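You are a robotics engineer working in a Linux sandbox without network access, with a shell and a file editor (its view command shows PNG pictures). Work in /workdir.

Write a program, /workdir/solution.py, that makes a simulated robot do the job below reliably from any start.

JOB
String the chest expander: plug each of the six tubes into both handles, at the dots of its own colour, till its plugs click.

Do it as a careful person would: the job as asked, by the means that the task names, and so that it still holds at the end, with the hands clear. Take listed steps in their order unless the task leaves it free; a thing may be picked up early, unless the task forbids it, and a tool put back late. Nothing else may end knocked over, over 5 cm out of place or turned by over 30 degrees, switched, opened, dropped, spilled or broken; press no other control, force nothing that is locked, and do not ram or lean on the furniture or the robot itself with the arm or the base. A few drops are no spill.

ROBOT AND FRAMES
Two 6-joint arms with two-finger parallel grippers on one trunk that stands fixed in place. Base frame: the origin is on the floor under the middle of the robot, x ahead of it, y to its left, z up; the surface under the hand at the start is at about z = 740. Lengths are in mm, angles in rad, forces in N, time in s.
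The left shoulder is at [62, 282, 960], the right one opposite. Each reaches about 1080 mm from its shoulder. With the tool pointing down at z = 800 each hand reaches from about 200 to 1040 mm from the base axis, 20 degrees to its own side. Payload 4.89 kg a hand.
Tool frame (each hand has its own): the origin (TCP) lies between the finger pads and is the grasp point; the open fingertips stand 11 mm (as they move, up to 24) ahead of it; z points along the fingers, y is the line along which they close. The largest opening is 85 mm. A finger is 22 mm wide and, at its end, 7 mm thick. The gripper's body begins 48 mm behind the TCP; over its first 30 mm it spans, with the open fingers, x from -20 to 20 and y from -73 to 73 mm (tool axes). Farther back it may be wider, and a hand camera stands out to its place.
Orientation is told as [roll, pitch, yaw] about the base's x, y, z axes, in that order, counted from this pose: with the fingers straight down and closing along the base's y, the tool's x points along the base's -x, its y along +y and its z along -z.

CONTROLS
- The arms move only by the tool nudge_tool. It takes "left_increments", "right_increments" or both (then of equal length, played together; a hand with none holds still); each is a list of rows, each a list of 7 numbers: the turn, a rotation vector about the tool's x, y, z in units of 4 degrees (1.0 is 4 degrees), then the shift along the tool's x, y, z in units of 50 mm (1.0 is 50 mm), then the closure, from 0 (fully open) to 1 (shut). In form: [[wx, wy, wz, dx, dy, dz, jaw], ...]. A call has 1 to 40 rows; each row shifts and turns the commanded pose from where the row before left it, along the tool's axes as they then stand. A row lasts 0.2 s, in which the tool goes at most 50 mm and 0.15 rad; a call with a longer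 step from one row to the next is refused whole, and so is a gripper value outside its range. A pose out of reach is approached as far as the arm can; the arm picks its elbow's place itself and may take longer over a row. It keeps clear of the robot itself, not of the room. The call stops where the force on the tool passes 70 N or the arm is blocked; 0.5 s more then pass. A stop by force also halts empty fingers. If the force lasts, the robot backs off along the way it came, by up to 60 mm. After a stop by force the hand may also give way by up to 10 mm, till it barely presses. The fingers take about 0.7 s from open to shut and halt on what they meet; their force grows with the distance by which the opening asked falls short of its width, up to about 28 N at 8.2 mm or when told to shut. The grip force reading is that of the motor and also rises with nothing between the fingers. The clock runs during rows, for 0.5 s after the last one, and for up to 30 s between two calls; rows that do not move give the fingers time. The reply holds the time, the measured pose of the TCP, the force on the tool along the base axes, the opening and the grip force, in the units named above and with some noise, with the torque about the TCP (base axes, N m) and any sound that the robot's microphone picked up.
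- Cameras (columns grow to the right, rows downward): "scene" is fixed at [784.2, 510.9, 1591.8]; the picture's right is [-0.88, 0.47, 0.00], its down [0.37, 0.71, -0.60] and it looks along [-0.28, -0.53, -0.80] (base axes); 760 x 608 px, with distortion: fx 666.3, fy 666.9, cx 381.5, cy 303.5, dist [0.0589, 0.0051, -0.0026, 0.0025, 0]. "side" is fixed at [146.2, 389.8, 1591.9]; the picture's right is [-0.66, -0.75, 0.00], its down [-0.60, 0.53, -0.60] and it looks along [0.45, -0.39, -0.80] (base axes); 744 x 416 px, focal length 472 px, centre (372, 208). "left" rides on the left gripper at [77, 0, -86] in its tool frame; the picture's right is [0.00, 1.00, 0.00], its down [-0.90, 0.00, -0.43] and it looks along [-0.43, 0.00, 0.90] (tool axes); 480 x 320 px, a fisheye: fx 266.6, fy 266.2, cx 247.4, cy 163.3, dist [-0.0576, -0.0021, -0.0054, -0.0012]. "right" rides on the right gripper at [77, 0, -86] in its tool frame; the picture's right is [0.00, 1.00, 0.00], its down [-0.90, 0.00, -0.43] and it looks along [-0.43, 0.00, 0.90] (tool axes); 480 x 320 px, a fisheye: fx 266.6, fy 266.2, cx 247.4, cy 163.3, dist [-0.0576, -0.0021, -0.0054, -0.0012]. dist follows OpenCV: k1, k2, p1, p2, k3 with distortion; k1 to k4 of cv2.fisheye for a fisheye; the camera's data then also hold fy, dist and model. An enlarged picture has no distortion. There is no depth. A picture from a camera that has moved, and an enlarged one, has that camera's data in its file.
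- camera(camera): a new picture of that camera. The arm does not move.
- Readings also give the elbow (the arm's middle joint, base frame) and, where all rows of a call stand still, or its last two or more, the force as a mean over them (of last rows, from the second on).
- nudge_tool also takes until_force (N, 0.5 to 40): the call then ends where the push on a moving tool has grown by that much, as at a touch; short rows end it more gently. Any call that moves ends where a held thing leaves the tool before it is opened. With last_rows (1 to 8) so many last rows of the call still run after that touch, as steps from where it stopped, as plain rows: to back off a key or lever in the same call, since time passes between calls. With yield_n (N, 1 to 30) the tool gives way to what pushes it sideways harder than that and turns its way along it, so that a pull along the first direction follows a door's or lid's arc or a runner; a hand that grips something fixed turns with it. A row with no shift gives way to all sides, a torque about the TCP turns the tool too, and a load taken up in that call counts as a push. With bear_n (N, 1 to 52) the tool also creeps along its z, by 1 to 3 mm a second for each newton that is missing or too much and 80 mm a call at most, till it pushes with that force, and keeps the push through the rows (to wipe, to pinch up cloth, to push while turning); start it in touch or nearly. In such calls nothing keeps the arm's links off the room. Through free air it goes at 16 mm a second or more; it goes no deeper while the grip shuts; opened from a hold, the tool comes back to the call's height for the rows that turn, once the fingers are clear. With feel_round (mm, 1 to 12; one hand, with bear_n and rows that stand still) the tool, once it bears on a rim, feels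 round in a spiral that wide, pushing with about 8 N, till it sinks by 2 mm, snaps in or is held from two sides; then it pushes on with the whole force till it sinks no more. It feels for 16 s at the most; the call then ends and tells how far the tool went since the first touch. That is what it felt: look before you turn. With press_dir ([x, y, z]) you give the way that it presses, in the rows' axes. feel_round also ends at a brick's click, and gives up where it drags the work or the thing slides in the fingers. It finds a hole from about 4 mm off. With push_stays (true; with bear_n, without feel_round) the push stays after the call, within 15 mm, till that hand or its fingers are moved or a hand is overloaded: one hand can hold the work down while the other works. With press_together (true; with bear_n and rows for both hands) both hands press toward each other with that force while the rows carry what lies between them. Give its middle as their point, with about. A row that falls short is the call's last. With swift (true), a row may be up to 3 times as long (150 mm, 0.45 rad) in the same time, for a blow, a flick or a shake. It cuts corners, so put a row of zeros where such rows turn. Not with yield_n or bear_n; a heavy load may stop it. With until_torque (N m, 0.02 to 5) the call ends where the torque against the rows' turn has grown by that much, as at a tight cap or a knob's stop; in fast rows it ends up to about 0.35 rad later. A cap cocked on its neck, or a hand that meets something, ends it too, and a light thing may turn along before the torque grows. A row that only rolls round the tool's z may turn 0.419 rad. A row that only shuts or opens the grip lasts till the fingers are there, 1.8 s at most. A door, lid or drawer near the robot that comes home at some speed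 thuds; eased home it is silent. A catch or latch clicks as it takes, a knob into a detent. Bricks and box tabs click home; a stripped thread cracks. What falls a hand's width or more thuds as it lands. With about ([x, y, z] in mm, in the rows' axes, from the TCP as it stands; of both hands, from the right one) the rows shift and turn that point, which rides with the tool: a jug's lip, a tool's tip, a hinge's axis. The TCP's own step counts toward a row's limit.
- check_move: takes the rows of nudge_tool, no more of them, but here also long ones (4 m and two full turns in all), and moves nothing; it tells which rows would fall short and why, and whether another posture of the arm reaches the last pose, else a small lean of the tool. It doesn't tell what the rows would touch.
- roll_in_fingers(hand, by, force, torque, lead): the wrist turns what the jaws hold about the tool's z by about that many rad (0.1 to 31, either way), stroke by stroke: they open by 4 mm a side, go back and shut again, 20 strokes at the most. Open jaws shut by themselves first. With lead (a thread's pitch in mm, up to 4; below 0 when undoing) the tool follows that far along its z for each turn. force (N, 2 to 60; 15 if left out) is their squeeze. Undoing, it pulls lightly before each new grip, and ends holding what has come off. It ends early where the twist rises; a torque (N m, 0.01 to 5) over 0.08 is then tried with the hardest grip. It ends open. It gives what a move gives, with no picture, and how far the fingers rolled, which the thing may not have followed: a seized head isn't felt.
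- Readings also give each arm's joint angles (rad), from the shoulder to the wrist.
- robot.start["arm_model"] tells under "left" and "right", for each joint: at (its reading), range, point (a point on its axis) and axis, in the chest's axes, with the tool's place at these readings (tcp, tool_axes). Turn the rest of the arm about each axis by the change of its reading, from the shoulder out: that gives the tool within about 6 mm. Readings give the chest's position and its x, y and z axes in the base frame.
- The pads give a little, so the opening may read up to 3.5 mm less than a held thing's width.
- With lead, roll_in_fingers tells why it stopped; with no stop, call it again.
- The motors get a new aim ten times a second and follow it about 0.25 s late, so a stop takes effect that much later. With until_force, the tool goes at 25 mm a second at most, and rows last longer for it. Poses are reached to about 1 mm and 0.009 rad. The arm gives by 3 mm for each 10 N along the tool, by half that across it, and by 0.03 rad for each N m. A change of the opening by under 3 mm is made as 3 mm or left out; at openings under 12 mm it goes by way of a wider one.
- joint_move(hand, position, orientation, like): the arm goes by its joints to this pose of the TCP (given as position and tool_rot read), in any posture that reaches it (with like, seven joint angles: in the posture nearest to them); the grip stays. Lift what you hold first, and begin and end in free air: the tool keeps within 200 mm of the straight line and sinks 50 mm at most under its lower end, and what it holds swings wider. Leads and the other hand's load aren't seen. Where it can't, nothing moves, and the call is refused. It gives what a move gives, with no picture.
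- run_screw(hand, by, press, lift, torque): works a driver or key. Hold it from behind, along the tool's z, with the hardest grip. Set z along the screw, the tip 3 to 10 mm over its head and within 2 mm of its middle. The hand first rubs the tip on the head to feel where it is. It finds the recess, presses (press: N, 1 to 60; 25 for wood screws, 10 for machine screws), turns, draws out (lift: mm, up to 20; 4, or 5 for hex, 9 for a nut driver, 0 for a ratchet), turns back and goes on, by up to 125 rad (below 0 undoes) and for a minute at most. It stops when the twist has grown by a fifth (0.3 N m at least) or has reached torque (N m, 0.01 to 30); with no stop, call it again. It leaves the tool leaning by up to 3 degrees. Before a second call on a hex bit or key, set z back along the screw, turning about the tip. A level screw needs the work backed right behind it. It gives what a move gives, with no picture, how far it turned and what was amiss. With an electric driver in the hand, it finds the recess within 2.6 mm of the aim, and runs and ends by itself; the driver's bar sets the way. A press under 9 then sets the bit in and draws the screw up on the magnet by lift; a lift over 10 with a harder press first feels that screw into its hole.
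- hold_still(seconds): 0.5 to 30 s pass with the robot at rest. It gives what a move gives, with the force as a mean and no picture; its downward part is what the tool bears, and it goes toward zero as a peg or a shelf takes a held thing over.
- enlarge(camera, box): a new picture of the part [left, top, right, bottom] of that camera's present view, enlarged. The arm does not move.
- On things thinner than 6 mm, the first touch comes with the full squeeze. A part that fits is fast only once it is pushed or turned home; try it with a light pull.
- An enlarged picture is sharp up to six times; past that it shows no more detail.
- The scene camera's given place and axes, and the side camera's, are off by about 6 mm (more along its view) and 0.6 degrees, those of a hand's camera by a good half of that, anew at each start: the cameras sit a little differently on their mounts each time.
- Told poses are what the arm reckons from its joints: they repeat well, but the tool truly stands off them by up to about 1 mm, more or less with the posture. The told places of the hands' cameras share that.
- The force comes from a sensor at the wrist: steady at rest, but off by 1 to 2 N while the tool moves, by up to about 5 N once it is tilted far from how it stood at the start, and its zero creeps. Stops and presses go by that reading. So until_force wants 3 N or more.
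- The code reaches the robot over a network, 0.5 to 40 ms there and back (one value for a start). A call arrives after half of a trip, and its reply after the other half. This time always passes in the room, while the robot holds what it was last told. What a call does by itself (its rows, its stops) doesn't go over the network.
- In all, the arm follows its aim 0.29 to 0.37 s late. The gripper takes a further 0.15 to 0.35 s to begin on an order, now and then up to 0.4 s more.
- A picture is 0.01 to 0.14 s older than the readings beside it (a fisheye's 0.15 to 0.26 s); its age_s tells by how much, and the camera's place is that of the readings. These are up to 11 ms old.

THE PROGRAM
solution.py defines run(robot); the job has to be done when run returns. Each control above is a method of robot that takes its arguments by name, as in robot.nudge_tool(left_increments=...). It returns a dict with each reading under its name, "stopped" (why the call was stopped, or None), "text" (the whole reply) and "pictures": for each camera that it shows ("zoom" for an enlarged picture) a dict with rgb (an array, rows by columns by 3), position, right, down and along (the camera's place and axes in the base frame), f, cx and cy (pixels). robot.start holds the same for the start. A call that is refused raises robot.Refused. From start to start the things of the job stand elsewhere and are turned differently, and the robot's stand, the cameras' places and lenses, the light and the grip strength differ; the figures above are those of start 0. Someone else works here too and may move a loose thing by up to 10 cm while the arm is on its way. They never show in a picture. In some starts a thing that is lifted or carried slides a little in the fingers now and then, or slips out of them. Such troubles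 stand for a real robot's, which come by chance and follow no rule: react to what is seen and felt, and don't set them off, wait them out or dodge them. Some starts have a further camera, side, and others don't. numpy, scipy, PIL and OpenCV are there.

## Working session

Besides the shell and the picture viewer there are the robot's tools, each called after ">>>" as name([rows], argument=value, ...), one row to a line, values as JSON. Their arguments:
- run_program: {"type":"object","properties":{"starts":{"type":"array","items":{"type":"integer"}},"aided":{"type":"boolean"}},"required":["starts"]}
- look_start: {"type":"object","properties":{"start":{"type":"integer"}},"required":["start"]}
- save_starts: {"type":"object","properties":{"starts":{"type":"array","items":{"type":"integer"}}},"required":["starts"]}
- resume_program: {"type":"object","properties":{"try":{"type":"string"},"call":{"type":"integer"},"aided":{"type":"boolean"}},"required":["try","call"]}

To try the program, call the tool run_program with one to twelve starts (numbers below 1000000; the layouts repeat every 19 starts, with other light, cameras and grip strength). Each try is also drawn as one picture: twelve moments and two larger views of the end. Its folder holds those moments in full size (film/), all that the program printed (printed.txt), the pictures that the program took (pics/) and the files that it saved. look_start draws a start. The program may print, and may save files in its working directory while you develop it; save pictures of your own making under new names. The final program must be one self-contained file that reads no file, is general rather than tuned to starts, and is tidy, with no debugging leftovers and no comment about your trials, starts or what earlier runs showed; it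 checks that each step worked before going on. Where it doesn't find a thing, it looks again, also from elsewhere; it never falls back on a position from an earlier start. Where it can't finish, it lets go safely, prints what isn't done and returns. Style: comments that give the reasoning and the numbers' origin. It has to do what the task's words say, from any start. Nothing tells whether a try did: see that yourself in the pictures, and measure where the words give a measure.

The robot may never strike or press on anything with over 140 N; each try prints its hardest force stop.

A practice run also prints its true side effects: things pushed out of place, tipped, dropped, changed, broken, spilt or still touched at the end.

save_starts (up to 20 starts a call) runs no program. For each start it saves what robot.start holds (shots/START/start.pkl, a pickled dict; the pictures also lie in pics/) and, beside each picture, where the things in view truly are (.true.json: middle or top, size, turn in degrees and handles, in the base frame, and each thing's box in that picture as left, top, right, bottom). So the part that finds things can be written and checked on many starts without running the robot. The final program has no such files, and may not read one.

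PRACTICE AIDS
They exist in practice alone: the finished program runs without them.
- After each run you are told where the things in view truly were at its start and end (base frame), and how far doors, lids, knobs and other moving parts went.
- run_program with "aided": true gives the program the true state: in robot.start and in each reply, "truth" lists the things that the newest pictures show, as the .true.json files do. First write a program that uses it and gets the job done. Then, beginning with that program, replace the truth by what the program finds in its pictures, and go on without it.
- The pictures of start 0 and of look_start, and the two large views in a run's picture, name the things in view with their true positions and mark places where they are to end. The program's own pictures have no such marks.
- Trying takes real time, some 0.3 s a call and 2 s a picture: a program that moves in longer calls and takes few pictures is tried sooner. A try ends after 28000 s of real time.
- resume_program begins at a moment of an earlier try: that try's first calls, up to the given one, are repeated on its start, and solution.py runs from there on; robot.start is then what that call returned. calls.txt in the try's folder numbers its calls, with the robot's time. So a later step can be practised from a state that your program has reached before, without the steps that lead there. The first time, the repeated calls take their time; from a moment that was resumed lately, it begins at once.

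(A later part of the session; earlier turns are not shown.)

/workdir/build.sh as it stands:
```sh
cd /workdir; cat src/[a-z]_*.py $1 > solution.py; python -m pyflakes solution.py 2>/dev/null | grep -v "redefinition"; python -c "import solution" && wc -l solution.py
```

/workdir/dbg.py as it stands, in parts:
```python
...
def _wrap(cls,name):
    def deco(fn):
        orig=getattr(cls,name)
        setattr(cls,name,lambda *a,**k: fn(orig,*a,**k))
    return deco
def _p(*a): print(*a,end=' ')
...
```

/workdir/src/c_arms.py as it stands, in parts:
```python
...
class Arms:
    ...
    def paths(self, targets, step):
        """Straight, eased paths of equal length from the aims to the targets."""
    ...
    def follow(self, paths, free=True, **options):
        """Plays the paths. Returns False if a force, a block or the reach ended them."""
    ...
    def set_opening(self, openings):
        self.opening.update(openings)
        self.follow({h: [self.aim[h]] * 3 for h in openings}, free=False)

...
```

```bash
cd /workdir && cat src/f_plan.py src/g_plug.py
```

```text
# ---------------------------------------------------------------- planning

@dataclass
class Step:
    """String, park or tow a tube: where each hand grips it, and where those spots go."""
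    kind: str
    colour: str
    spots: dict
    places: dict = None


class Planner:
    """Finds room for the fingers, and decides which tube is next and what it needs."""

    def __init__(self, survey, handles, reach, strung):
        self.survey, self.handles, self.reach, self.strung = survey, handles, reach, strung
        self.loose = {c: tube for c, tube in survey.tubes.items() if c not in strung}
        self.lanes = {c: resampled(np.array([handles[h].socket(c) for h in HANDS]), 4.0)
                      for c in COLOURS}
        self.rims = np.vstack([resampled(h.box()[[0, 2, 6, 4, 0]], 4.0) for h in handles.values()])

    def obstacles(self, tube):
        """Rows of x, y, radius and how far a finger sticks out at that thing's height.

        From its pad outwards a finger is 7 mm thick at the tip, 11.5 from 6 mm up,
        13.3 from 11 mm up and 31 at the knuckle, 45 mm up.
        """
        def rows(points, radius, finger):
            return np.c_[points[:, :2], np.ones((len(points), 2)) * np.c_[radius, finger]]

        return np.vstack([rows(self.rims, 6, 26)]
                         + [rows(self.lanes[c], PLUG_RADIUS, 22) for c in self.strung]
                         + [rows(t.line, t.radius, np.where(t.radius > TUBE_RADIUS, 12.0, 9.5))
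                            for t in self.loose.values() if t is not tube])

    def spots(self, tube):
        """The plugs, and spots 8 mm apart between them, from left to right."""
        spots = [Spot(tube.line[k], unit(tube.line[k - 5] - tube.line[k + 5]), False,
                      station=tube.run[k])
                 for k in np.nonzero(tube.from_tip > PIN + BARREL + PAD + 4)[0][::4]]
        left, right = tube.plugs
        if left.score > 0.6:
            spots.insert(0, replace(left, station=PIN + GRIP))
        if right.score > 0.6:
            spots.append(replace(right, ahead=-right.ahead, station=tube.run[-1] - PIN - GRIP))
        things = self.obstacles(tube)
        for spot in spots:
            offset = things[:, :2] - spot.point[:2]
            along = np.abs(offset @ spot.ahead[:2]) - PAD
            across = (np.abs(offset @ np.cross(EZ, spot.ahead)[:2])
                      - (spot.thickness / 2 + 3 + things[:, 3]))
            gap = (np.hypot(np.maximum(along, 0), np.maximum(across, 0))
                   + np.minimum(np.maximum(along, across), 0) - things[:, 2])
            spot.room = float(gap.min())
        return spots

    def usable(self, hand, spot):
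        """True if the hand gets there, and its body and camera keep off the clutter.

        The bench's walls are 230 mm behind the handles' middle and 520 to its right.
        The gripper sticks out by up to 92 mm, the wrist by 190 towards its own side.
        """
        at, axes = spot.pose()
        body = at + np.array([[0, 45, 0], [0, -45, 0], [70, 0, 0], [-35, 0, 0]]) @ axes.T
        behind, left = self.survey.axes @ (at - sum(h.centre for h in self.handles.values()) / 2)
        return (behind < 125 and left > -300 and abs(angle_of(-axes[:, 0])) < 2.55
                and self.survey.sample(self.survey.to_clutter, body, 99.0).min() > 25
                and all(self.reach[hand].allows(*spot.pose(up)) for up in (0, CARRY)))

    def lean(self, colour):
        return max(abs(socket_poses(self.handles[h], self.reach[h], colour)[2]) for h in HANDS)

    def lane_ready(self, colour):
        """True if stringing this colour now shuts no loose tube in.

        A hand that has to lean for a far socket needs the next nearer one empty.
        """
        farther = self.handles["left"].colours[self.handles["left"].colours.index(colour) + 1:][:1]
        return (all(t.distance(self.lanes[colour]).min() > 40
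                    for c, t in self.loose.items() if c != colour)
                and all(c not in self.loose or self.lean(c) < 0.12 for c in farther))

    def string(self, tube, flat_for=170):
        """The step that strings the tube as it lies, if both plugs lie flat and free.

        A tube that crosses another within 150 mm of a pin's tip tilts that plug by up to
        10 degrees; the fingers would keep the tilt, and the pin would jam in its hole.
        """
        if not tube.whole:
            return None
        spots = self.spots(tube)
        spots = {"left": spots[0], "right": replace(spots[-1], ahead=-spots[-1].ahead)}
        ends = tube.line[tube.from_tip < flat_for]
        flat = all(t.distance(ends).min() > 6 for t in self.loose.values() if t is not tube)
        if flat and all(s.room > 0 and self.usable(h, s) for h, s in spots.items()):
            return Step("string", tube.colour, spots)
        return None

    def clearance(self, tube, points):
        """How far these points are from all that a parked tube has to keep away from."""
        others = [t.line for t in self.loose.values() if t is not tube]
        fixed = cKDTree(np.vstack([self.rims, *self.lanes.values()])[:, :2])
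        gaps = [fixed.query(points[..., :2])[0] - 15,
                self.survey.sample(self.survey.to_clutter, points) - 15]
        if others:
            gaps.append(cKDTree(np.vstack(others)[:, :2]).query(points[..., :2])[0])
        return np.min(gaps, 0)

    def strips(self, tube):
        """Middles and directions of free strips for a tube, the best first."""
        # Within 300 mm of the trunk the arms are cramped.
        middles = self.survey.grid[245:506:20, 30:-30:10].reshape(-1, 3)
        found = []
        for turn in (0, 0.15, -0.15, 0.3, -0.3):
            left = heading(angle_of(self.survey.axes[1]) + turn)
            points = middles[:, None] + np.linspace(-1, 1, 21)[:, None] * (TUBE_LENGTH / 2 + PIN) * left
            gap = self.clearance(tube, points).min(1)
            worth = (np.minimum(gap, 50) - 15 * abs(turn)
                     - 0.02 * np.linalg.norm(middles - self.survey.grid[370, 370], axis=1))
            found += [(worth[k], middles[k], left)
                      for k in np.nonzero((gap > 20) & (points[..., 0].min(1) > 300))[0]]
        return [strip[1:] for strip in sorted(found, key=lambda strip: -strip[0])]

    def places(self, tube, spots):
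        """Where these two spots go for the tube to lie straight on the best free strip."""
        # 2 % of slack, so that the hands never pull against each other.
        for middle, left in self.strips(tube)[:150]:
            places = {h: replace(s, ahead=SIDE[h] * left,
                                 point=middle + 0.98 * (tube.run[-1] / 2 - s.station) * left)
                      for h, s in spots.items()}
            if all(self.usable(h, p) for h, p in places.items()):
                return places
        return None

    def pair(self, tube):
        """The best two spots to carry the tube by, and what they are worth."""
        free = [s for s in self.spots(tube) if s.room > 0]
        ways = {h: [way for s in free for flipped in (False, True)
                    if not (s.on_plug and SIDE[h] * (s.station - tube.run[-1] / 2) > 0)
                    and self.usable(h, way := replace(s, ahead=SIDE[h] * s.ahead, flipped=flipped))]
                for h in HANDS}
        best, best_worth = None, -np.inf
        for left in ways["left"]:
            for right in ways["right"]:
                # A camera sticks out 92 mm, the gripper's other side 54.
                needed = 215 - 38 * (left.flipped + right.flipped)
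                if min(right.station - left.station, math.dist(left.point, right.point)) < needed:
                    continue
                overhang = max(left.station, tube.run[-1] - right.station)
                worth = (right.station - left.station - overhang
                         + sum(8 * min(s.room, 10) - 40 * s.flipped for s in (left, right)))
                if worth > best_worth:
                    best, best_worth = {"left": left, "right": right}, worth
        return best, best_worth

    def park(self, tube):
        """The step that lays the tube on a free strip with both hands."""
        spots = self.pair(tube)[0]
        places = spots and self.places(tube, spots)
        return places and Step("park", tube.colour, spots, places)

    def tow_from(self, tube, hand, spot, start):
        """The best place to drag this spot to while the far end lies at `start`, and its worth.

        The tube is stiff enough to trail its end like a rod. The place is good if two
        hands can take the tube there, and if it is then out of the lanes.
        """
        lead = min(spot.station, tube.run[-1] - spot.station)
        leash, options = TUBE_LENGTH + 2 * PIN - lead, []
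        for turn in np.arange(-1.75, 1.8, 0.25):
            tail = start
            for count in range(1, 24):
                head = spot.point + 20 * count * heading(angle_of(spot.ahead) + turn)
                ahead = unit((head - tail) * [1, 1, 0])
                tail = head - leash * ahead
                place = replace(spot, point=head, ahead=ahead)
                if count % 3 == 2 and self.usable(hand, place):
                    laid = straight_tube(tube.colour, head + lead * ahead, tail)
                    fingers = self.clearance(tube, head[None])[0]
                    if fingers > 30 and laid.distance(self.rims).min() > 8:
                        in_lanes = sum(laid.distance(lane).min() < 40 for lane in self.lanes.values())
                        on_strung = any(laid.distance(self.lanes[c]).min() < 40 for c in self.strung)
                        options.append((-20 * in_lanes - 300 * on_strung - 4 * count - 40 * abs(turn)
                                        - 150 * abs(ahead @ self.survey.axes[0]), place, laid))
        options = sorted(options, key=lambda option: -option[0])[:15]
        rated = [(worth + max(self.pair(laid)[1], -200), place) for worth, place, laid in options]
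        return max(rated, key=lambda option: option[0], default=(-np.inf, None))

    def tow(self, tube):
        """The step that drags the tube by whichever end is free."""
        best, best_worth = None, -np.inf
        spots = self.spots(tube)
        for hand, half in (("left", spots[:len(spots) // 2]), ("right", spots[len(spots) // 2:][::-1])):
            # Little room is accepted only if no spot has more; a loose neighbour gives way.
            free = [replace(s, ahead=SIDE[hand] * s.ahead, flipped=flipped) for least in (2, -3)
                    for s in half if s.room > least for flipped in (False, True)]
            spot = next((s for s in free if self.usable(hand, s)), None)
            if spot:
                worth, place = self.tow_from(tube, hand, spot, tube.line[-1 if hand == "left" else 0])
                worth += 30 * min(spot.room, 3) - min(spot.station, tube.run[-1] - spot.station)
                if worth > best_worth:
                    best, best_worth = Step("tow", tube.colour, {hand: spot}, {hand: place}), worth
        return best

    def urgency(self, tube, depth=0):
        """How much the tube is in the way: of lanes, or of tubes that it lies on."""
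        lanes = sum(tube.distance(self.lanes[c]).min() <= 40 for c in self.loose if c != tube.colour)
        below = [t for t in self.loose.values() if tube.colour in t.under and depth < 4]
        return lanes + sum(0.5 + self.urgency(t, depth + 1) for t in below)

    def steps(self):
        """Possible next steps, the best first; None where an idea doesn't work out."""
        tubes = [self.loose[c] for c in self.handles["left"].colours[::-1] if c in self.loose]
        top = [t for t in tubes if not t.under & set(self.loose)] or tubes
        yield from (self.string(t) for t in top if self.lane_ready(t.colour))
        rated = [(self.urgency(t) + 2 * self.lane_ready(t.colour), t) for t in top]
        top = [t for _, t in sorted(rated, key=lambda pair: -pair[0])]
        in_the_way = [t for t in top if self.urgency(t) or self.lane_ready(t.colour)]
        yield from map(self.park, in_the_way)
        yield from map(self.tow, in_the_way)
        yield from map(self.park, top)
        yield from map(self.tow, tubes)
        yield from (self.string(t, flat_for=85) for t in tubes)


def straight_tube(colour, tip, other_tip):
    ahead = unit(tip - other_tip)
    return Tube(colour, resampled(np.array([tip - PIN * ahead, other_tip + PIN * ahead]), 2.0),
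                [Spot(end - (PIN + GRIP) * way, way, True, 1.0)
                 for end, way in ((tip, ahead), (other_tip, -ahead))])


def socket_poses(handle, reach, colour, depth=TIPS + 1 - PLUG_RADIUS):
    """The tool's pose with the plug home, the pose to come down from, and the lean.

    Far sockets are out of reach for an upright hand. The plug is round, so the hand
    may lean about it. `depth` is how far ahead of the TCP the plug's axis lies.
    """
    socket = handle.socket(colour)
    home = (socket + GRIP * handle.inward + depth * EZ, tool_axes(angle_of(-handle.inward)))
    above = (home[0] + READY * handle.inward + (CARRY - 23) * EZ, home[1])
    lean = max((reach.lean(*pose, socket, handle.inward) or 0.0 for pose in (home, above)), key=abs)
    return *(turned(pose, socket, lean * handle.inward) for pose in (home, above)), lean


# ---------------------------------------------------------------- plugging in

class Plug:
    """A plug in a hand's fingers, on its way into its socket.

    Its gap is how far it still is from home. The pin meets the bar at a gap of 13.5,
    rubs in the hole with 3 to 9 N, and snaps in with 12 to 25 N over the last 4 mm.
    """

    def __init__(self, arms, hand, handle, colour, depth):
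        self.arms, self.hand, self.inward, self.depth = arms, hand, handle.inward, depth
        self.home, self.above, _ = socket_poses(handle, arms.reach[hand], colour, depth)
        self.offset = np.zeros(3)    # from the socket's axis, in the tool's axes
        self.behind = 0.0            # how far behind the usual place the fingers grip
        self.zero = np.zeros(3)      # the force's reading in free air

    def pose(self, gap, up=0.0):
        at, axes = self.home
        return at + (gap + self.behind) * self.inward + axes @ (self.offset - up * EZ), axes

    def gap(self, pose=None):
        return ((pose or self.arms.pose(self.hand))[0] - self.home[0]) @ self.inward - self.behind

    def push(self, step):
        """Aims `step` mm farther in, and returns the force that the hand then pushes with."""
        arms = self.arms
        arms.move({self.hand: self.pose(self.gap(arms.aim[self.hand]) - step)}, step=2.0, free=False)
        force = arms.force(self.hand) - self.zero
        # The hand gives way to a side load, by two thirds of what the arm itself gives (0.15
        # and 0.3 mm a newton), past the reading's scatter of 1 N. Under a firm push that
        # would only tilt the plug about its pin.
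        if force @ self.inward < 12:
            side = self.home[1].T @ force
            self.offset += np.sign(side) * np.maximum(np.abs(side) - 1, 0) * [0, 0.1, 0.2]
        return force @ self.inward

    def rise(self):
        """How far over its place the pin's tip is seen: a plug can pitch between the pads.

        The camera looks down on the tip at 46 degrees, so a mm of rise shows as a mm
        of length. Behind it is the black bar; the socket's bright rim is under 2 mm wide.
        """
        at, axes = self.arms.pose(self.hand)
        tip = at + axes @ [-GRIP - PIN - 1, 0, self.depth]    # its round head shows 1 mm longer
        view = self.arms.look(self.hand, plane_grid(tip, axes[:, 1], axes[:, 0], 15, 15, 15).reshape(-1, 3))
        grey = view.sample(view.rgb.min(2).astype(np.float32),
                           plane_grid(tip, axes[:, 1], axes[:, 0], 5, 9, 0.25))
        profile = np.log(cv2.morphologyEx(grey, cv2.MORPH_OPEN, disc(4))[:, 12:-12].mean(1) + 5)
        return 9 - 0.25 * np.argmax(profile > profile.min() + 0.5)

    def enter(self):
        """Gets the pin half way into its hole, which takes it from 2.3 mm off."""
        self.zero = self.arms.force(self.hand)
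        rise = self.rise()
        if abs(rise) > 6:
            return False
        # Part of what looks like a rise may be the plug's place along the fingers.
        for aside, down in ((0, 0), (0, -2.5), (0, 2.5), (2, 0), (-2, 0), (0, -5), (0, 5)):
            self.offset = np.array([0, aside, down + 0.6 * rise])
            self.arms.move({self.hand: self.pose(PIN + 2)}, step=2.0, rest=1)
            for _ in range(9):
                force = self.push(2.0)
                if force > (12 if self.gap() > PIN - 3.5 else 17):
                    break
                if self.gap() < 8.5:
                    return True
            self.back_out()
        return False

    def press(self, most):
        """Pushes till a snap is heard, the force is `most` or the fingers near the bar."""
        heard = self.arms.snaps
        for _ in range(30):
            force = self.push(1.5)
            if self.arms.snaps > heard or force > most or self.gap() < -3.5:
                break
        self.push(-force / 3)     # the arm gives 1 mm for 3 N: this takes the load off

    def regrip(self, behind, gap):
        """Leaves the plug in its hole for a moment, to grip it elsewhere."""
        self.behind = behind
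        self.arms.set_opening({self.hand: 2 * PLUG_RADIUS + LET_GO})
        self.arms.move({self.hand: self.pose(gap)}, step=5, free=False)
        self.arms.set_opening({self.hand: 0.0})

    def snap(self):
        """Pushes the plug home; True if it was heard to snap in.

        Over 26 N it is jammed, and the pads would soon slide along its barrel. It is then
        pushed from behind, with the fingers round the tube. A pin jams when it points
        down, so the tube is held 3 mm lower.
        """
        heard = self.arms.snaps
        self.press(26)
        if self.arms.snaps == heard:
            self.regrip(BARREL + PAD - GRIP, 11)
        if self.arms.snaps == heard:
            self.offset[2] += 3
            self.press(50)
        return self.arms.snaps > heard

    def back_out(self):
        """Draws the pin out along its axis. Only the barrel gives hold enough for that."""
        if self.behind:
            self.regrip(0.0, 2)
        aim = self.arms.aim[self.hand]
        way = max(READY - self.gap(aim), 0) * self.inward
        self.arms.move({self.hand: (aim[0] + way, aim[1])}, step=3.0, free=False)
```

```bash
cd /workdir && cat src/h_job.py; cat dbg.py force1.py force2.py
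```

```text
# ---------------------------------------------------------------- the job

class Job:
    def __init__(self, robot):
        self.robot, self.arms = robot, Arms(robot)
        self.handles, self.planner = None, None
        self.strung, self.stuck, self.failures = set(), set(), Counter()
        self.held = {}     # for each hand that grips: its spot
        self.depth = {}    # and how far ahead of the TCP the plug's axis lies

    # Getting to know the bench

    def find_handles(self):
        """Finds the handles in the start's pictures, or else from up to three other places."""
        views, rows = [View(picture) for picture in self.robot.start["pictures"].values()], []
        for place in (None, (600, 150), (680, 300), (480, 300)):
            if place:
                self.arms.move({h: (np.array([place[0], SIDE[h] * place[1], 1080.0]), tool_axes(0))
                                for h in HANDS}, rest=2)
                views = [self.arms.look(h) for h in HANDS]
                views.append(View(self.robot.camera(camera="scene")["pictures"]["scene"]))
            rows += [row for view in views for row in find_dot_rows(view)]
            self.handles = pair_handles(rows)
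            if self.handles:
                if self.calibrate():
                    return True
                rows = []
        return False

    def facing(self, hand):
        return angle_of(-self.handles[hand].inward)

    def camera_pose(self, hand, yaw, tilt, distance):
        """A pose whose camera looks at this hand's handle, leaned into reach."""
        target, reach = self.handles[hand].centre, self.arms.reach[hand]
        axes = tool_axes(self.facing(hand) + SIDE[hand] * yaw, tilt)
        pose = (target - axes @ (MOUNT_AXES[2] * distance + MOUNT_AT), axes)
        about = unit(np.cross(EZ, target - reach.shoulder))
        return turned(pose, target, (reach.lean(*pose, target, about, 25) or 0) * about)

    def calibrate(self):
        """Finds each camera's true mount, its handle's true place and the dots' colours."""
        arms, sightings, misses = self.arms, {h: [] for h in HANDS}, {}
        for count, (yaw, tilt, distance) in enumerate(CALIBRATION_POSES):
            if count >= 5 and all(len(sightings[h]) >= 5 for h in HANDS):
                break
            arms.move({h: self.camera_pose(h, yaw, tilt, distance) for h in HANDS}, rest=2)
            for h, handle in self.handles.items():
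                # The first picture takes in much table: it is the colours' white balance,
                # and a far camera may have put the handle 35 mm off.
                along, inward = (115, (-40, 40)) if sightings[h] else (150, (-60, 160))
                view = arms.look(h, [handle.point(a, b) for a in (-along, along) for b in inward])
                rows = [] if sightings[h] else find_dot_rows(view, handle.centre, (170, 170))
                if rows:
                    handle = Handle(rows[0][1], heading(rows[0][2] - SIDE[h] * np.pi / 2))
                rings = find_rings(view, handle)
                if rings is not None:
                    sightings[h].append((view, view.project(rings)))
                    arms.mount[h], self.handles[h], misses[h] = fit_mount(sightings[h], handle)
        if any(len(sightings[h]) < 3 or misses[h] > 0.6 for h in HANDS):
            return False
        for h, handle in self.handles.items():
            view = sightings[h][0][0]
            handle.colours = read_colours(view.placed(view.pose, arms.mount[h]), handle)
        return True

    def feel_handles(self):
        """Takes each bar's height by touch: the told heights are off by up to 1.3 mm."""
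        arms = self.arms
        arms.opening = {h: 0.0 for h in HANDS}
        for height in (50, 6):
            arms.move({h: (handle.point(-2 * DOT_PITCH, 0, TIPS + height), tool_axes(self.facing(h)))
                       for h, handle in self.handles.items()}, step=45 if height > 6 else 20)
        for h, handle in self.handles.items():
            touched = arms.touch(h, 12)
            if touched is not None and abs(touched - TIPS + DOT_RAISE - handle.centre[2]) < 3:
                handle.centre[2] = touched - TIPS + DOT_RAISE
        arms.shift({h: 60 * EZ for h in HANDS})

    def bench(self, ahead, left, up):
        """A point measured from the table between the handles."""
        left_handle, right_handle = self.handles["left"], self.handles["right"]
        along = unit(left_handle.along + right_handle.along)
        middle = np.r_[(left_handle.centre + right_handle.centre)[:2] / 2, TABLE]
        return middle + ahead * along + left * np.cross(EZ, along) + up * EZ

    def standby(self, hand):
        return self.bench(-380, SIDE[hand] * 260, 400), tool_axes(self.facing(hand))

    def survey(self, ahead, left):
        """Maps the table round this point, each hand's camera taking its own half."""
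        self.arms.opening = {h: FULL_OPENING for h in HANDS}
        axes = {h: tool_axes(self.facing(h), 0.12) for h in HANDS}
        self.arms.move({h: (self.bench(ahead, left + SIDE[h] * 145, 520) - axes[h] @ MOUNT_AT, axes[h])
                        for h in HANDS}, rest=2)
        views = [self.arms.look(h, [self.bench(ahead + a, left + SIDE[h] * b, 0)
                                    for a in (-10 * half, 380 * half) for b in (0, 400)])
                 for h in HANDS for half in (-1, 1)]
        survey = Survey(views, self.bench(ahead, left, 0),
                        self.bench(1, 0, 0) - self.bench(0, 0, 0), self.handles)
        self.planner = Planner(survey, self.handles, self.arms.reach, self.strung | self.stuck)

    # Picking up and putting down

    def refind(self, hand, colour, spot):
        """The spot as a close look shows it, or None if the tube isn't there any more."""
        spot = replace(spot, point=np.r_[spot.point[:2], TABLE + spot.thickness / 2])
        view = self.arms.look(hand, plane_grid(spot.point, EX, EY, 50, 50, 50).reshape(-1, 3))
        spot = spot_in_view(view, tint(pigment(view), colour), spot)
        return spot if spot.score > 0.65 else None

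    def lost(self):
        """The hands whose fingers no longer stand as far apart as their spot is thick."""
        return [h for h, spot in self.held.items()
                if not -5 < self.arms.width(h) - spot.thickness < 2]

    def grasp(self, step):
        """Grips the step's spots and lifts the tube. False if that didn't work."""
        arms = self.arms
        for h, spot in step.spots.items():
            arms.opening[h] = spot.thickness + 6 + np.clip(2 * spot.room - 4, 0, 6)
        if not arms.move({h: step.spots[h].pose(HOVER) if h in step.spots else self.standby(h)
                          for h in HANDS}, rest=2):
            return False
        spots = {h: self.refind(h, step.colour, spot) for h, spot in step.spots.items()}
        if not (all(spots.values())
                and arms.move({h: spot.pose(28) for h, spot in spots.items()}, step=20)
                and arms.move({h: spot.pose(3) for h, spot in spots.items()}, step=5, until_force=6)):
            return False
        # Touching the table makes sure that no finger stands on a tube, and tells how deep
        # the plug will sit in the fingers. These grow by up to 0.8 mm as they shut.
        for h in spots:
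            touched = arms.touch(h, 10)
            if touched is None:
                return False
            arms.move({h: (np.r_[arms.aim[h][0][:2], touched + 1.3], arms.aim[h][1])}, rest=1)
            shorter = 13.5 * (arms.width(h) / FULL_OPENING) ** 2.4
            self.depth[h] = arms.pose(h)[0][2] - touched + TIPS - shorter - PLUG_RADIUS
        self.held = spots
        arms.set_opening({h: 0.0 for h in spots})
        if self.lost():
            self.release()
            return False
        height = CARRY if len(spots) == 2 else HOVER
        return arms.move({h: spot.pose(height) for h, spot in spots.items()}, step=25) and not self.lost()

    def release(self, more=8.0):
        """Opens by `more` mm and draws back along the fingers."""
        arms, held, self.held = self.arms, self.held, {}
        arms.set_opening({h: spot.thickness + more for h, spot in held.items()})
        for distance, step in ((25, 8), (55, 30)):
            arms.shift({h: -distance * arms.aim[h][1][:, 2] for h in held}, step=step)

    def put_down(self, places):
        """Takes the held spots to these places and lets go. False if a hand loses its hold."""
        arms = self.arms
        # One hand comes down while it still pulls, which keeps the tube straight.
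        height = CARRY if len(places) == 2 else 42
        arms.carry({h: place.pose(height) for h, place in places.items()})
        if self.lost():
            return False
        arms.move({h: place.pose(25) for h, place in places.items()}, step=25)
        arms.move({h: place.pose(2.5) for h, place in places.items()}, step=5, until_force=6)
        self.release()
        return True

    def set_aside(self, colour):
        """Puts down whatever is still held after a step went wrong."""
        arms = self.arms
        while self.held:
            lost = self.lost()
            if lost:
                arms.set_opening({h: self.held.pop(h).thickness + LET_GO for h in lost})
            tube, places = self.planner.loose[colour], None
            if len(self.held) == 2:
                places = self.planner.places(tube, self.held)
            elif self.held:
                (hand, spot), = self.held.items()
                at, axes = arms.pose(hand)
                spot = replace(spot, point=np.r_[at[:2], spot.point[2]],
                               ahead=unit(axes[:, 0] * [1, 1, 0]) * (1 if spot.flipped else -1))
                tail = spot.point - TUBE_LENGTH * spot.ahead
                place = self.planner.tow_from(tube, hand, spot, tail)[1]
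                places = place and {hand: place}
                other = HANDS[hand == "left"]
                arms.shift({other: 60 * EZ})
                arms.move({other: self.standby(other)})
            if self.held:
                self.put_down(places or self.held)

    def string(self, colour):
        """Takes the held tube to its sockets. True once both plugs have snapped in."""
        arms = self.arms
        plugs = {h: Plug(arms, h, self.handles[h], colour, self.depth[h]) for h in HANDS}
        if not arms.carry({h: plug.above for h, plug in plugs.items()}) or self.lost():
            return False
        # Both pins are in their holes before either is pushed home, so that a plug which
        # sits badly in the fingers shows while the tube can still be taken away.
        done = (arms.move({h: plug.pose(READY, 25) for h, plug in plugs.items()}, step=25)
                and arms.move({h: plug.pose(READY) for h, plug in plugs.items()}, step=5, until_force=8)
                and arms.move({h: plug.pose(READY) for h, plug in plugs.items()}, rest=2)
                and all(plug.enter() for plug in plugs.values()) and not self.lost()
                and all(plug.snap() for plug in plugs.values()))
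        if done:
            self.release(LET_GO)
            self.strung.add(colour)
            return True
        for plug in plugs.values():
            plug.back_out()
        if not arms.retreat({h: plug.above for h, plug in plugs.items()}):
            # A plug has stayed in its hole: dragging the tube away would wrench it.
            self.release(LET_GO)
            self.stuck.add(colour)
        return False

    # The whole

    def choose(self, patience):
        """The best step that the arms can do and that has failed less than `patience` times."""
        for step in self.planner.steps():
            if step and self.failures[step.kind, step.colour] < patience:
                poses = {h: [spot.pose(HOVER), spot.pose()]
                         + ([step.places[h].pose(CARRY), step.places[h].pose()] if step.places else [])
                         for h, spot in step.spots.items()}
                count = len(next(iter(poses.values())))
                if self.arms.possible({h: poses.get(h, [self.standby(h)] * count) for h in HANDS}):
                    return step
        return None

    def next_step(self):
        """Looks at the table, from elsewhere too if nothing is found to do."""
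        for place in SURVEY_PLACES:
            self.survey(*place)
            step = self.choose(2) or self.choose(4)
            if step:
                return step
        return None

    def attempt(self, step):
        done = self.grasp(step) and (self.put_down(step.places) if step.places
                                     else self.string(step.colour))
        if done:
            for kind in ("string", "park", "tow"):
                self.failures[kind, step.colour] = 0
        else:
            self.failures[step.kind, step.colour] += 1
            self.set_aside(step.colour)
            self.arms.shift({h: 60 * EZ for h in step.spots})
        return done

    def work(self):
        # A tube needs three steps at most; the rest is for mishaps.
        for _ in range(45):
            step = len(self.strung | self.stuck) < len(COLOURS) and self.next_step()
            if not step:
                break
            self.attempt(step)

    def unseated(self):
        """The colours of which a last look doesn't show both plugs at their sockets."""
        self.arms.opening = {h: FULL_OPENING for h in HANDS}
        self.arms.move({h: self.camera_pose(h, 0, -0.2, 260) for h in HANDS}, rest=2)
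        missing = set()
        for h, handle in self.handles.items():
            view = self.arms.look(h, [handle.point(a, b) for a in (-115, 115) for b in (-40, 130)])
            colours = pigment(view)
            for colour in COLOURS:
                barrel = plane_grid(handle.socket(colour) + BARREL / 2 * handle.inward,
                                    handle.inward, handle.along, 12, 5, 1)
                if view.sample(tint(colours, colour), barrel).mean() < 0.5:
                    missing.add(colour)
        return missing

    def let_go(self):
        """Lowers whatever is still held till it touches, and draws the hands back."""
        if self.held:
            self.arms.shift({h: -CARRY * EZ for h in self.held}, step=5, until_force=6)
            self.release(LET_GO)


def run(robot):
    job = Job(robot)
    try:
        if job.find_handles():
            job.feel_handles()
            job.work()
            job.strung -= job.unseated()
        else:
            print("The handles' dots weren't found.")
    except robot.Refused as refusal:
        print("The robot refused a call:", refusal)
        job.let_go()
    undone = [colour for colour in COLOURS if colour not in job.strung]
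    print("Not strung: " + ", ".join(undone) + "." if undone else "All six tubes are strung.")

import pickle
LOG=dict(hand=[],push=[],surveys=[],refind=[],final=[],steps=[])
CUR={}
def _wrap(cls,name):
    def deco(fn):
        orig=getattr(cls,name)
        setattr(cls,name,lambda *a,**k: fn(orig,*a,**k))
    return deco
def _p(*a): print(*a,end=' ')
def _small(v):
    d=dict(v.__dict__); d['rgb']=cv2.imencode('.jpg',d['rgb'],[cv2.IMWRITE_JPEG_QUALITY,98,cv2.IMWRITE_JPEG_SAMPLING_FACTOR,cv2.IMWRITE_JPEG_SAMPLING_FACTOR_444])[1]; return d
@_wrap(Arms,'look')
def _(o,self,h,points=None):
    v=o(self,h,points); CUR['view']=v; CUR.setdefault('views',[]).append(v); del CUR['views'][:-2]; return v
@_wrap(Plug,'rise')
def _(o,self):
    r=o(self); a=self.arms
    LOG['hand'].append(dict(colour=CUR['colour'],tag='ready',hand=self.hand,view=_small(CUR['view']),depth=self.depth,rise=r,width=a.width(self.hand),t=a.reply['t']))
    if abs(r)>2: _p(f'[rise {self.hand[0]} {r}]')
    return r
@_wrap(Plug,'push')
def _(o,self,step):
    f=o(self,step); a=self.arms
    LOG['push'].append((len(LOG['steps']),self.hand,self.gap(),f,self.home[1].T@(a.force(self.hand)-self.zero),a.reply.get('heard'),a.reply['stopped'],a.reply[self.hand+'_grip_force'],self.offset.copy()))
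    at,ax=a.pose(self.hand); aim=a.aim[self.hand]; R=self.home[1]
    LOG.setdefault('pose',[]).append(np.r_[self.hand=='left',f,LOG['push'][-1][4][1:],R.T@(at-aim[0]),Rotation.from_matrix(aim[1].T@ax).as_rotvec()*1000,R.T@np.array(a.reply[self.hand+'_torque']),self.behind,self.gap()])
    CUR['peak']=max(CUR.get('peak',0),f); CUR['grip']=a.reply[self.hand+'_grip_force']
    return f
@_wrap(Plug,'back_out')
def _(o,self):
    _p(f'[back {self.hand[0]} {self.gap():.1f}]'); o(self)
@_wrap(Plug,'regrip')
def _(o,self,behind,gap):
    _p(f'[regrip {self.hand[0]} {self.gap():.1f}]'); o(self,behind,gap)
@_wrap(Job,'refind')
def _(o,self,h,c,spot):
    r=o(self,h,c,spot); LOG['refind'].append((h,c,spot.__dict__,r and r.__dict__,_small(CUR['view'])))
    if r is None: _p(f'[refind {h[0]}]')
    return r
@_wrap(Job,'attempt')
def _(o,self,step):
    CUR['colour']=step.colour; t=self.arms.reply['t']
    done=o(self,step)
    LOG['steps'].append((step.kind,step.colour,t,done,{h:s.__dict__ for h,s in step.spots.items()},step.places and {h:s.__dict__ for h,s in step.places.items()},len(LOG['surveys'])-1))
    _p(f"{step.kind[0]}:{step.colour[:3]}"+('' if done else f"FAIL({t:.0f})"))
    return done
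@_wrap(Arms,'follow')
def _(o,self,paths,free=True,**k):
    r=o(self,paths,free,**k)
    if not r and (paths and max(len(p) for p in paths.values())>0) and not (k.get('until_force')==5): _p(f"[stop {self.reply['t']} {str(self.reply['stopped'])[8:60]}]")
    if self.reply.get('heard') not in (None,'snap'): _p(f"[{self.reply['heard']}]")
    return r
@_wrap(Survey,'__init__')
def _(o,self,views,centre,along,handles):
    LOG['surveys'].append(([_small(v) for v in views],centre,along,{h:x.__dict__ for h,x in handles.items()})); o(self,views,centre,along,handles)
@_wrap(Job,'unseated')
def _(o,self):
    r=o(self); LOG['final']=([_small(v) for v in CUR['views']],{h:x.__dict__ for h,x in self.handles.items()})
    _p(f"| peak {CUR.get('peak',0):.0f} grip {CUR.get('grip',0):.0f} t {self.arms.reply['t']:.0f}")
    return r
_run=run
def run(robot):
    try: _run(robot)
    finally: pickle.dump(LOG,open('log.pkl','wb'))

# forced tests: every plug is pushed from behind; the first tube is pulled out again once
@_wrap(Plug,'press')
def _(o,self):
    if not getattr(self,'once',0) and not CUR.get('first',True):
        self.once=1
        self.push(1.5); self.push(1.5); self.push(-2); return False
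    r=o(self); _p(f'[press {self.hand[0]} {r} {self.gap():.1f} w{self.arms.width(self.hand)}]'); return r
@_wrap(Plug,'snap')
def _(o,self):
    r=o(self)
    if self.hand=='right' and CUR.get('first',True):
        CUR['first']=False; return False
    return r

Planner.string.__defaults__=(87,)
```

```bash
cd /workdir && cat > force3.py <<'EOF'

# recovery test: now and then the carry ends part way and one hand lets its plug go
import random
_R={}
@_wrap(Job,'__init__')
def _(o,self,robot):
    o(self,robot); _R['job']=self; _R['rng']=random.Random(int(robot.start['left_position'][0]*10)+int(robot.start['pictures']['scene']['rgb'].sum())); _R['n']=0
@_wrap(Job,'attempt')
def _(o,self,step):
    _R['arm']=_R['n']<2 and _R['rng'].random()<0.3; _R['kind']=step.kind
    return o(self,step)
@_wrap(Arms,'carry')
def _(o,self,targets,step=35.0):
    if not _R.get('arm'): return o(self,targets,step)
    _R['arm']=False; _R['n']+=1; rng=_R['rng']
    f=rng.choice([0.1,0.5,0.8,1.0]); paths=self.paths(targets,step)
    o(self,{h:p[int(f*(len(p)-1))] for h,p in paths.items()},step)
    h=rng.choice(list(targets))
    _p(f"<<drop {_R['kind']} {h[0]} f{f} strung{len(_R['job'].strung)} t{self.reply['t']:.0f}>>")
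    self.set_opening({h:40.0}); self.follow({h:[self.aim[h]]*3},free=False); self.set_opening({h:0.0})
    return False
EOF
sh build.sh "dbg.py force3.py"
```

```text
1417 solution.py
```

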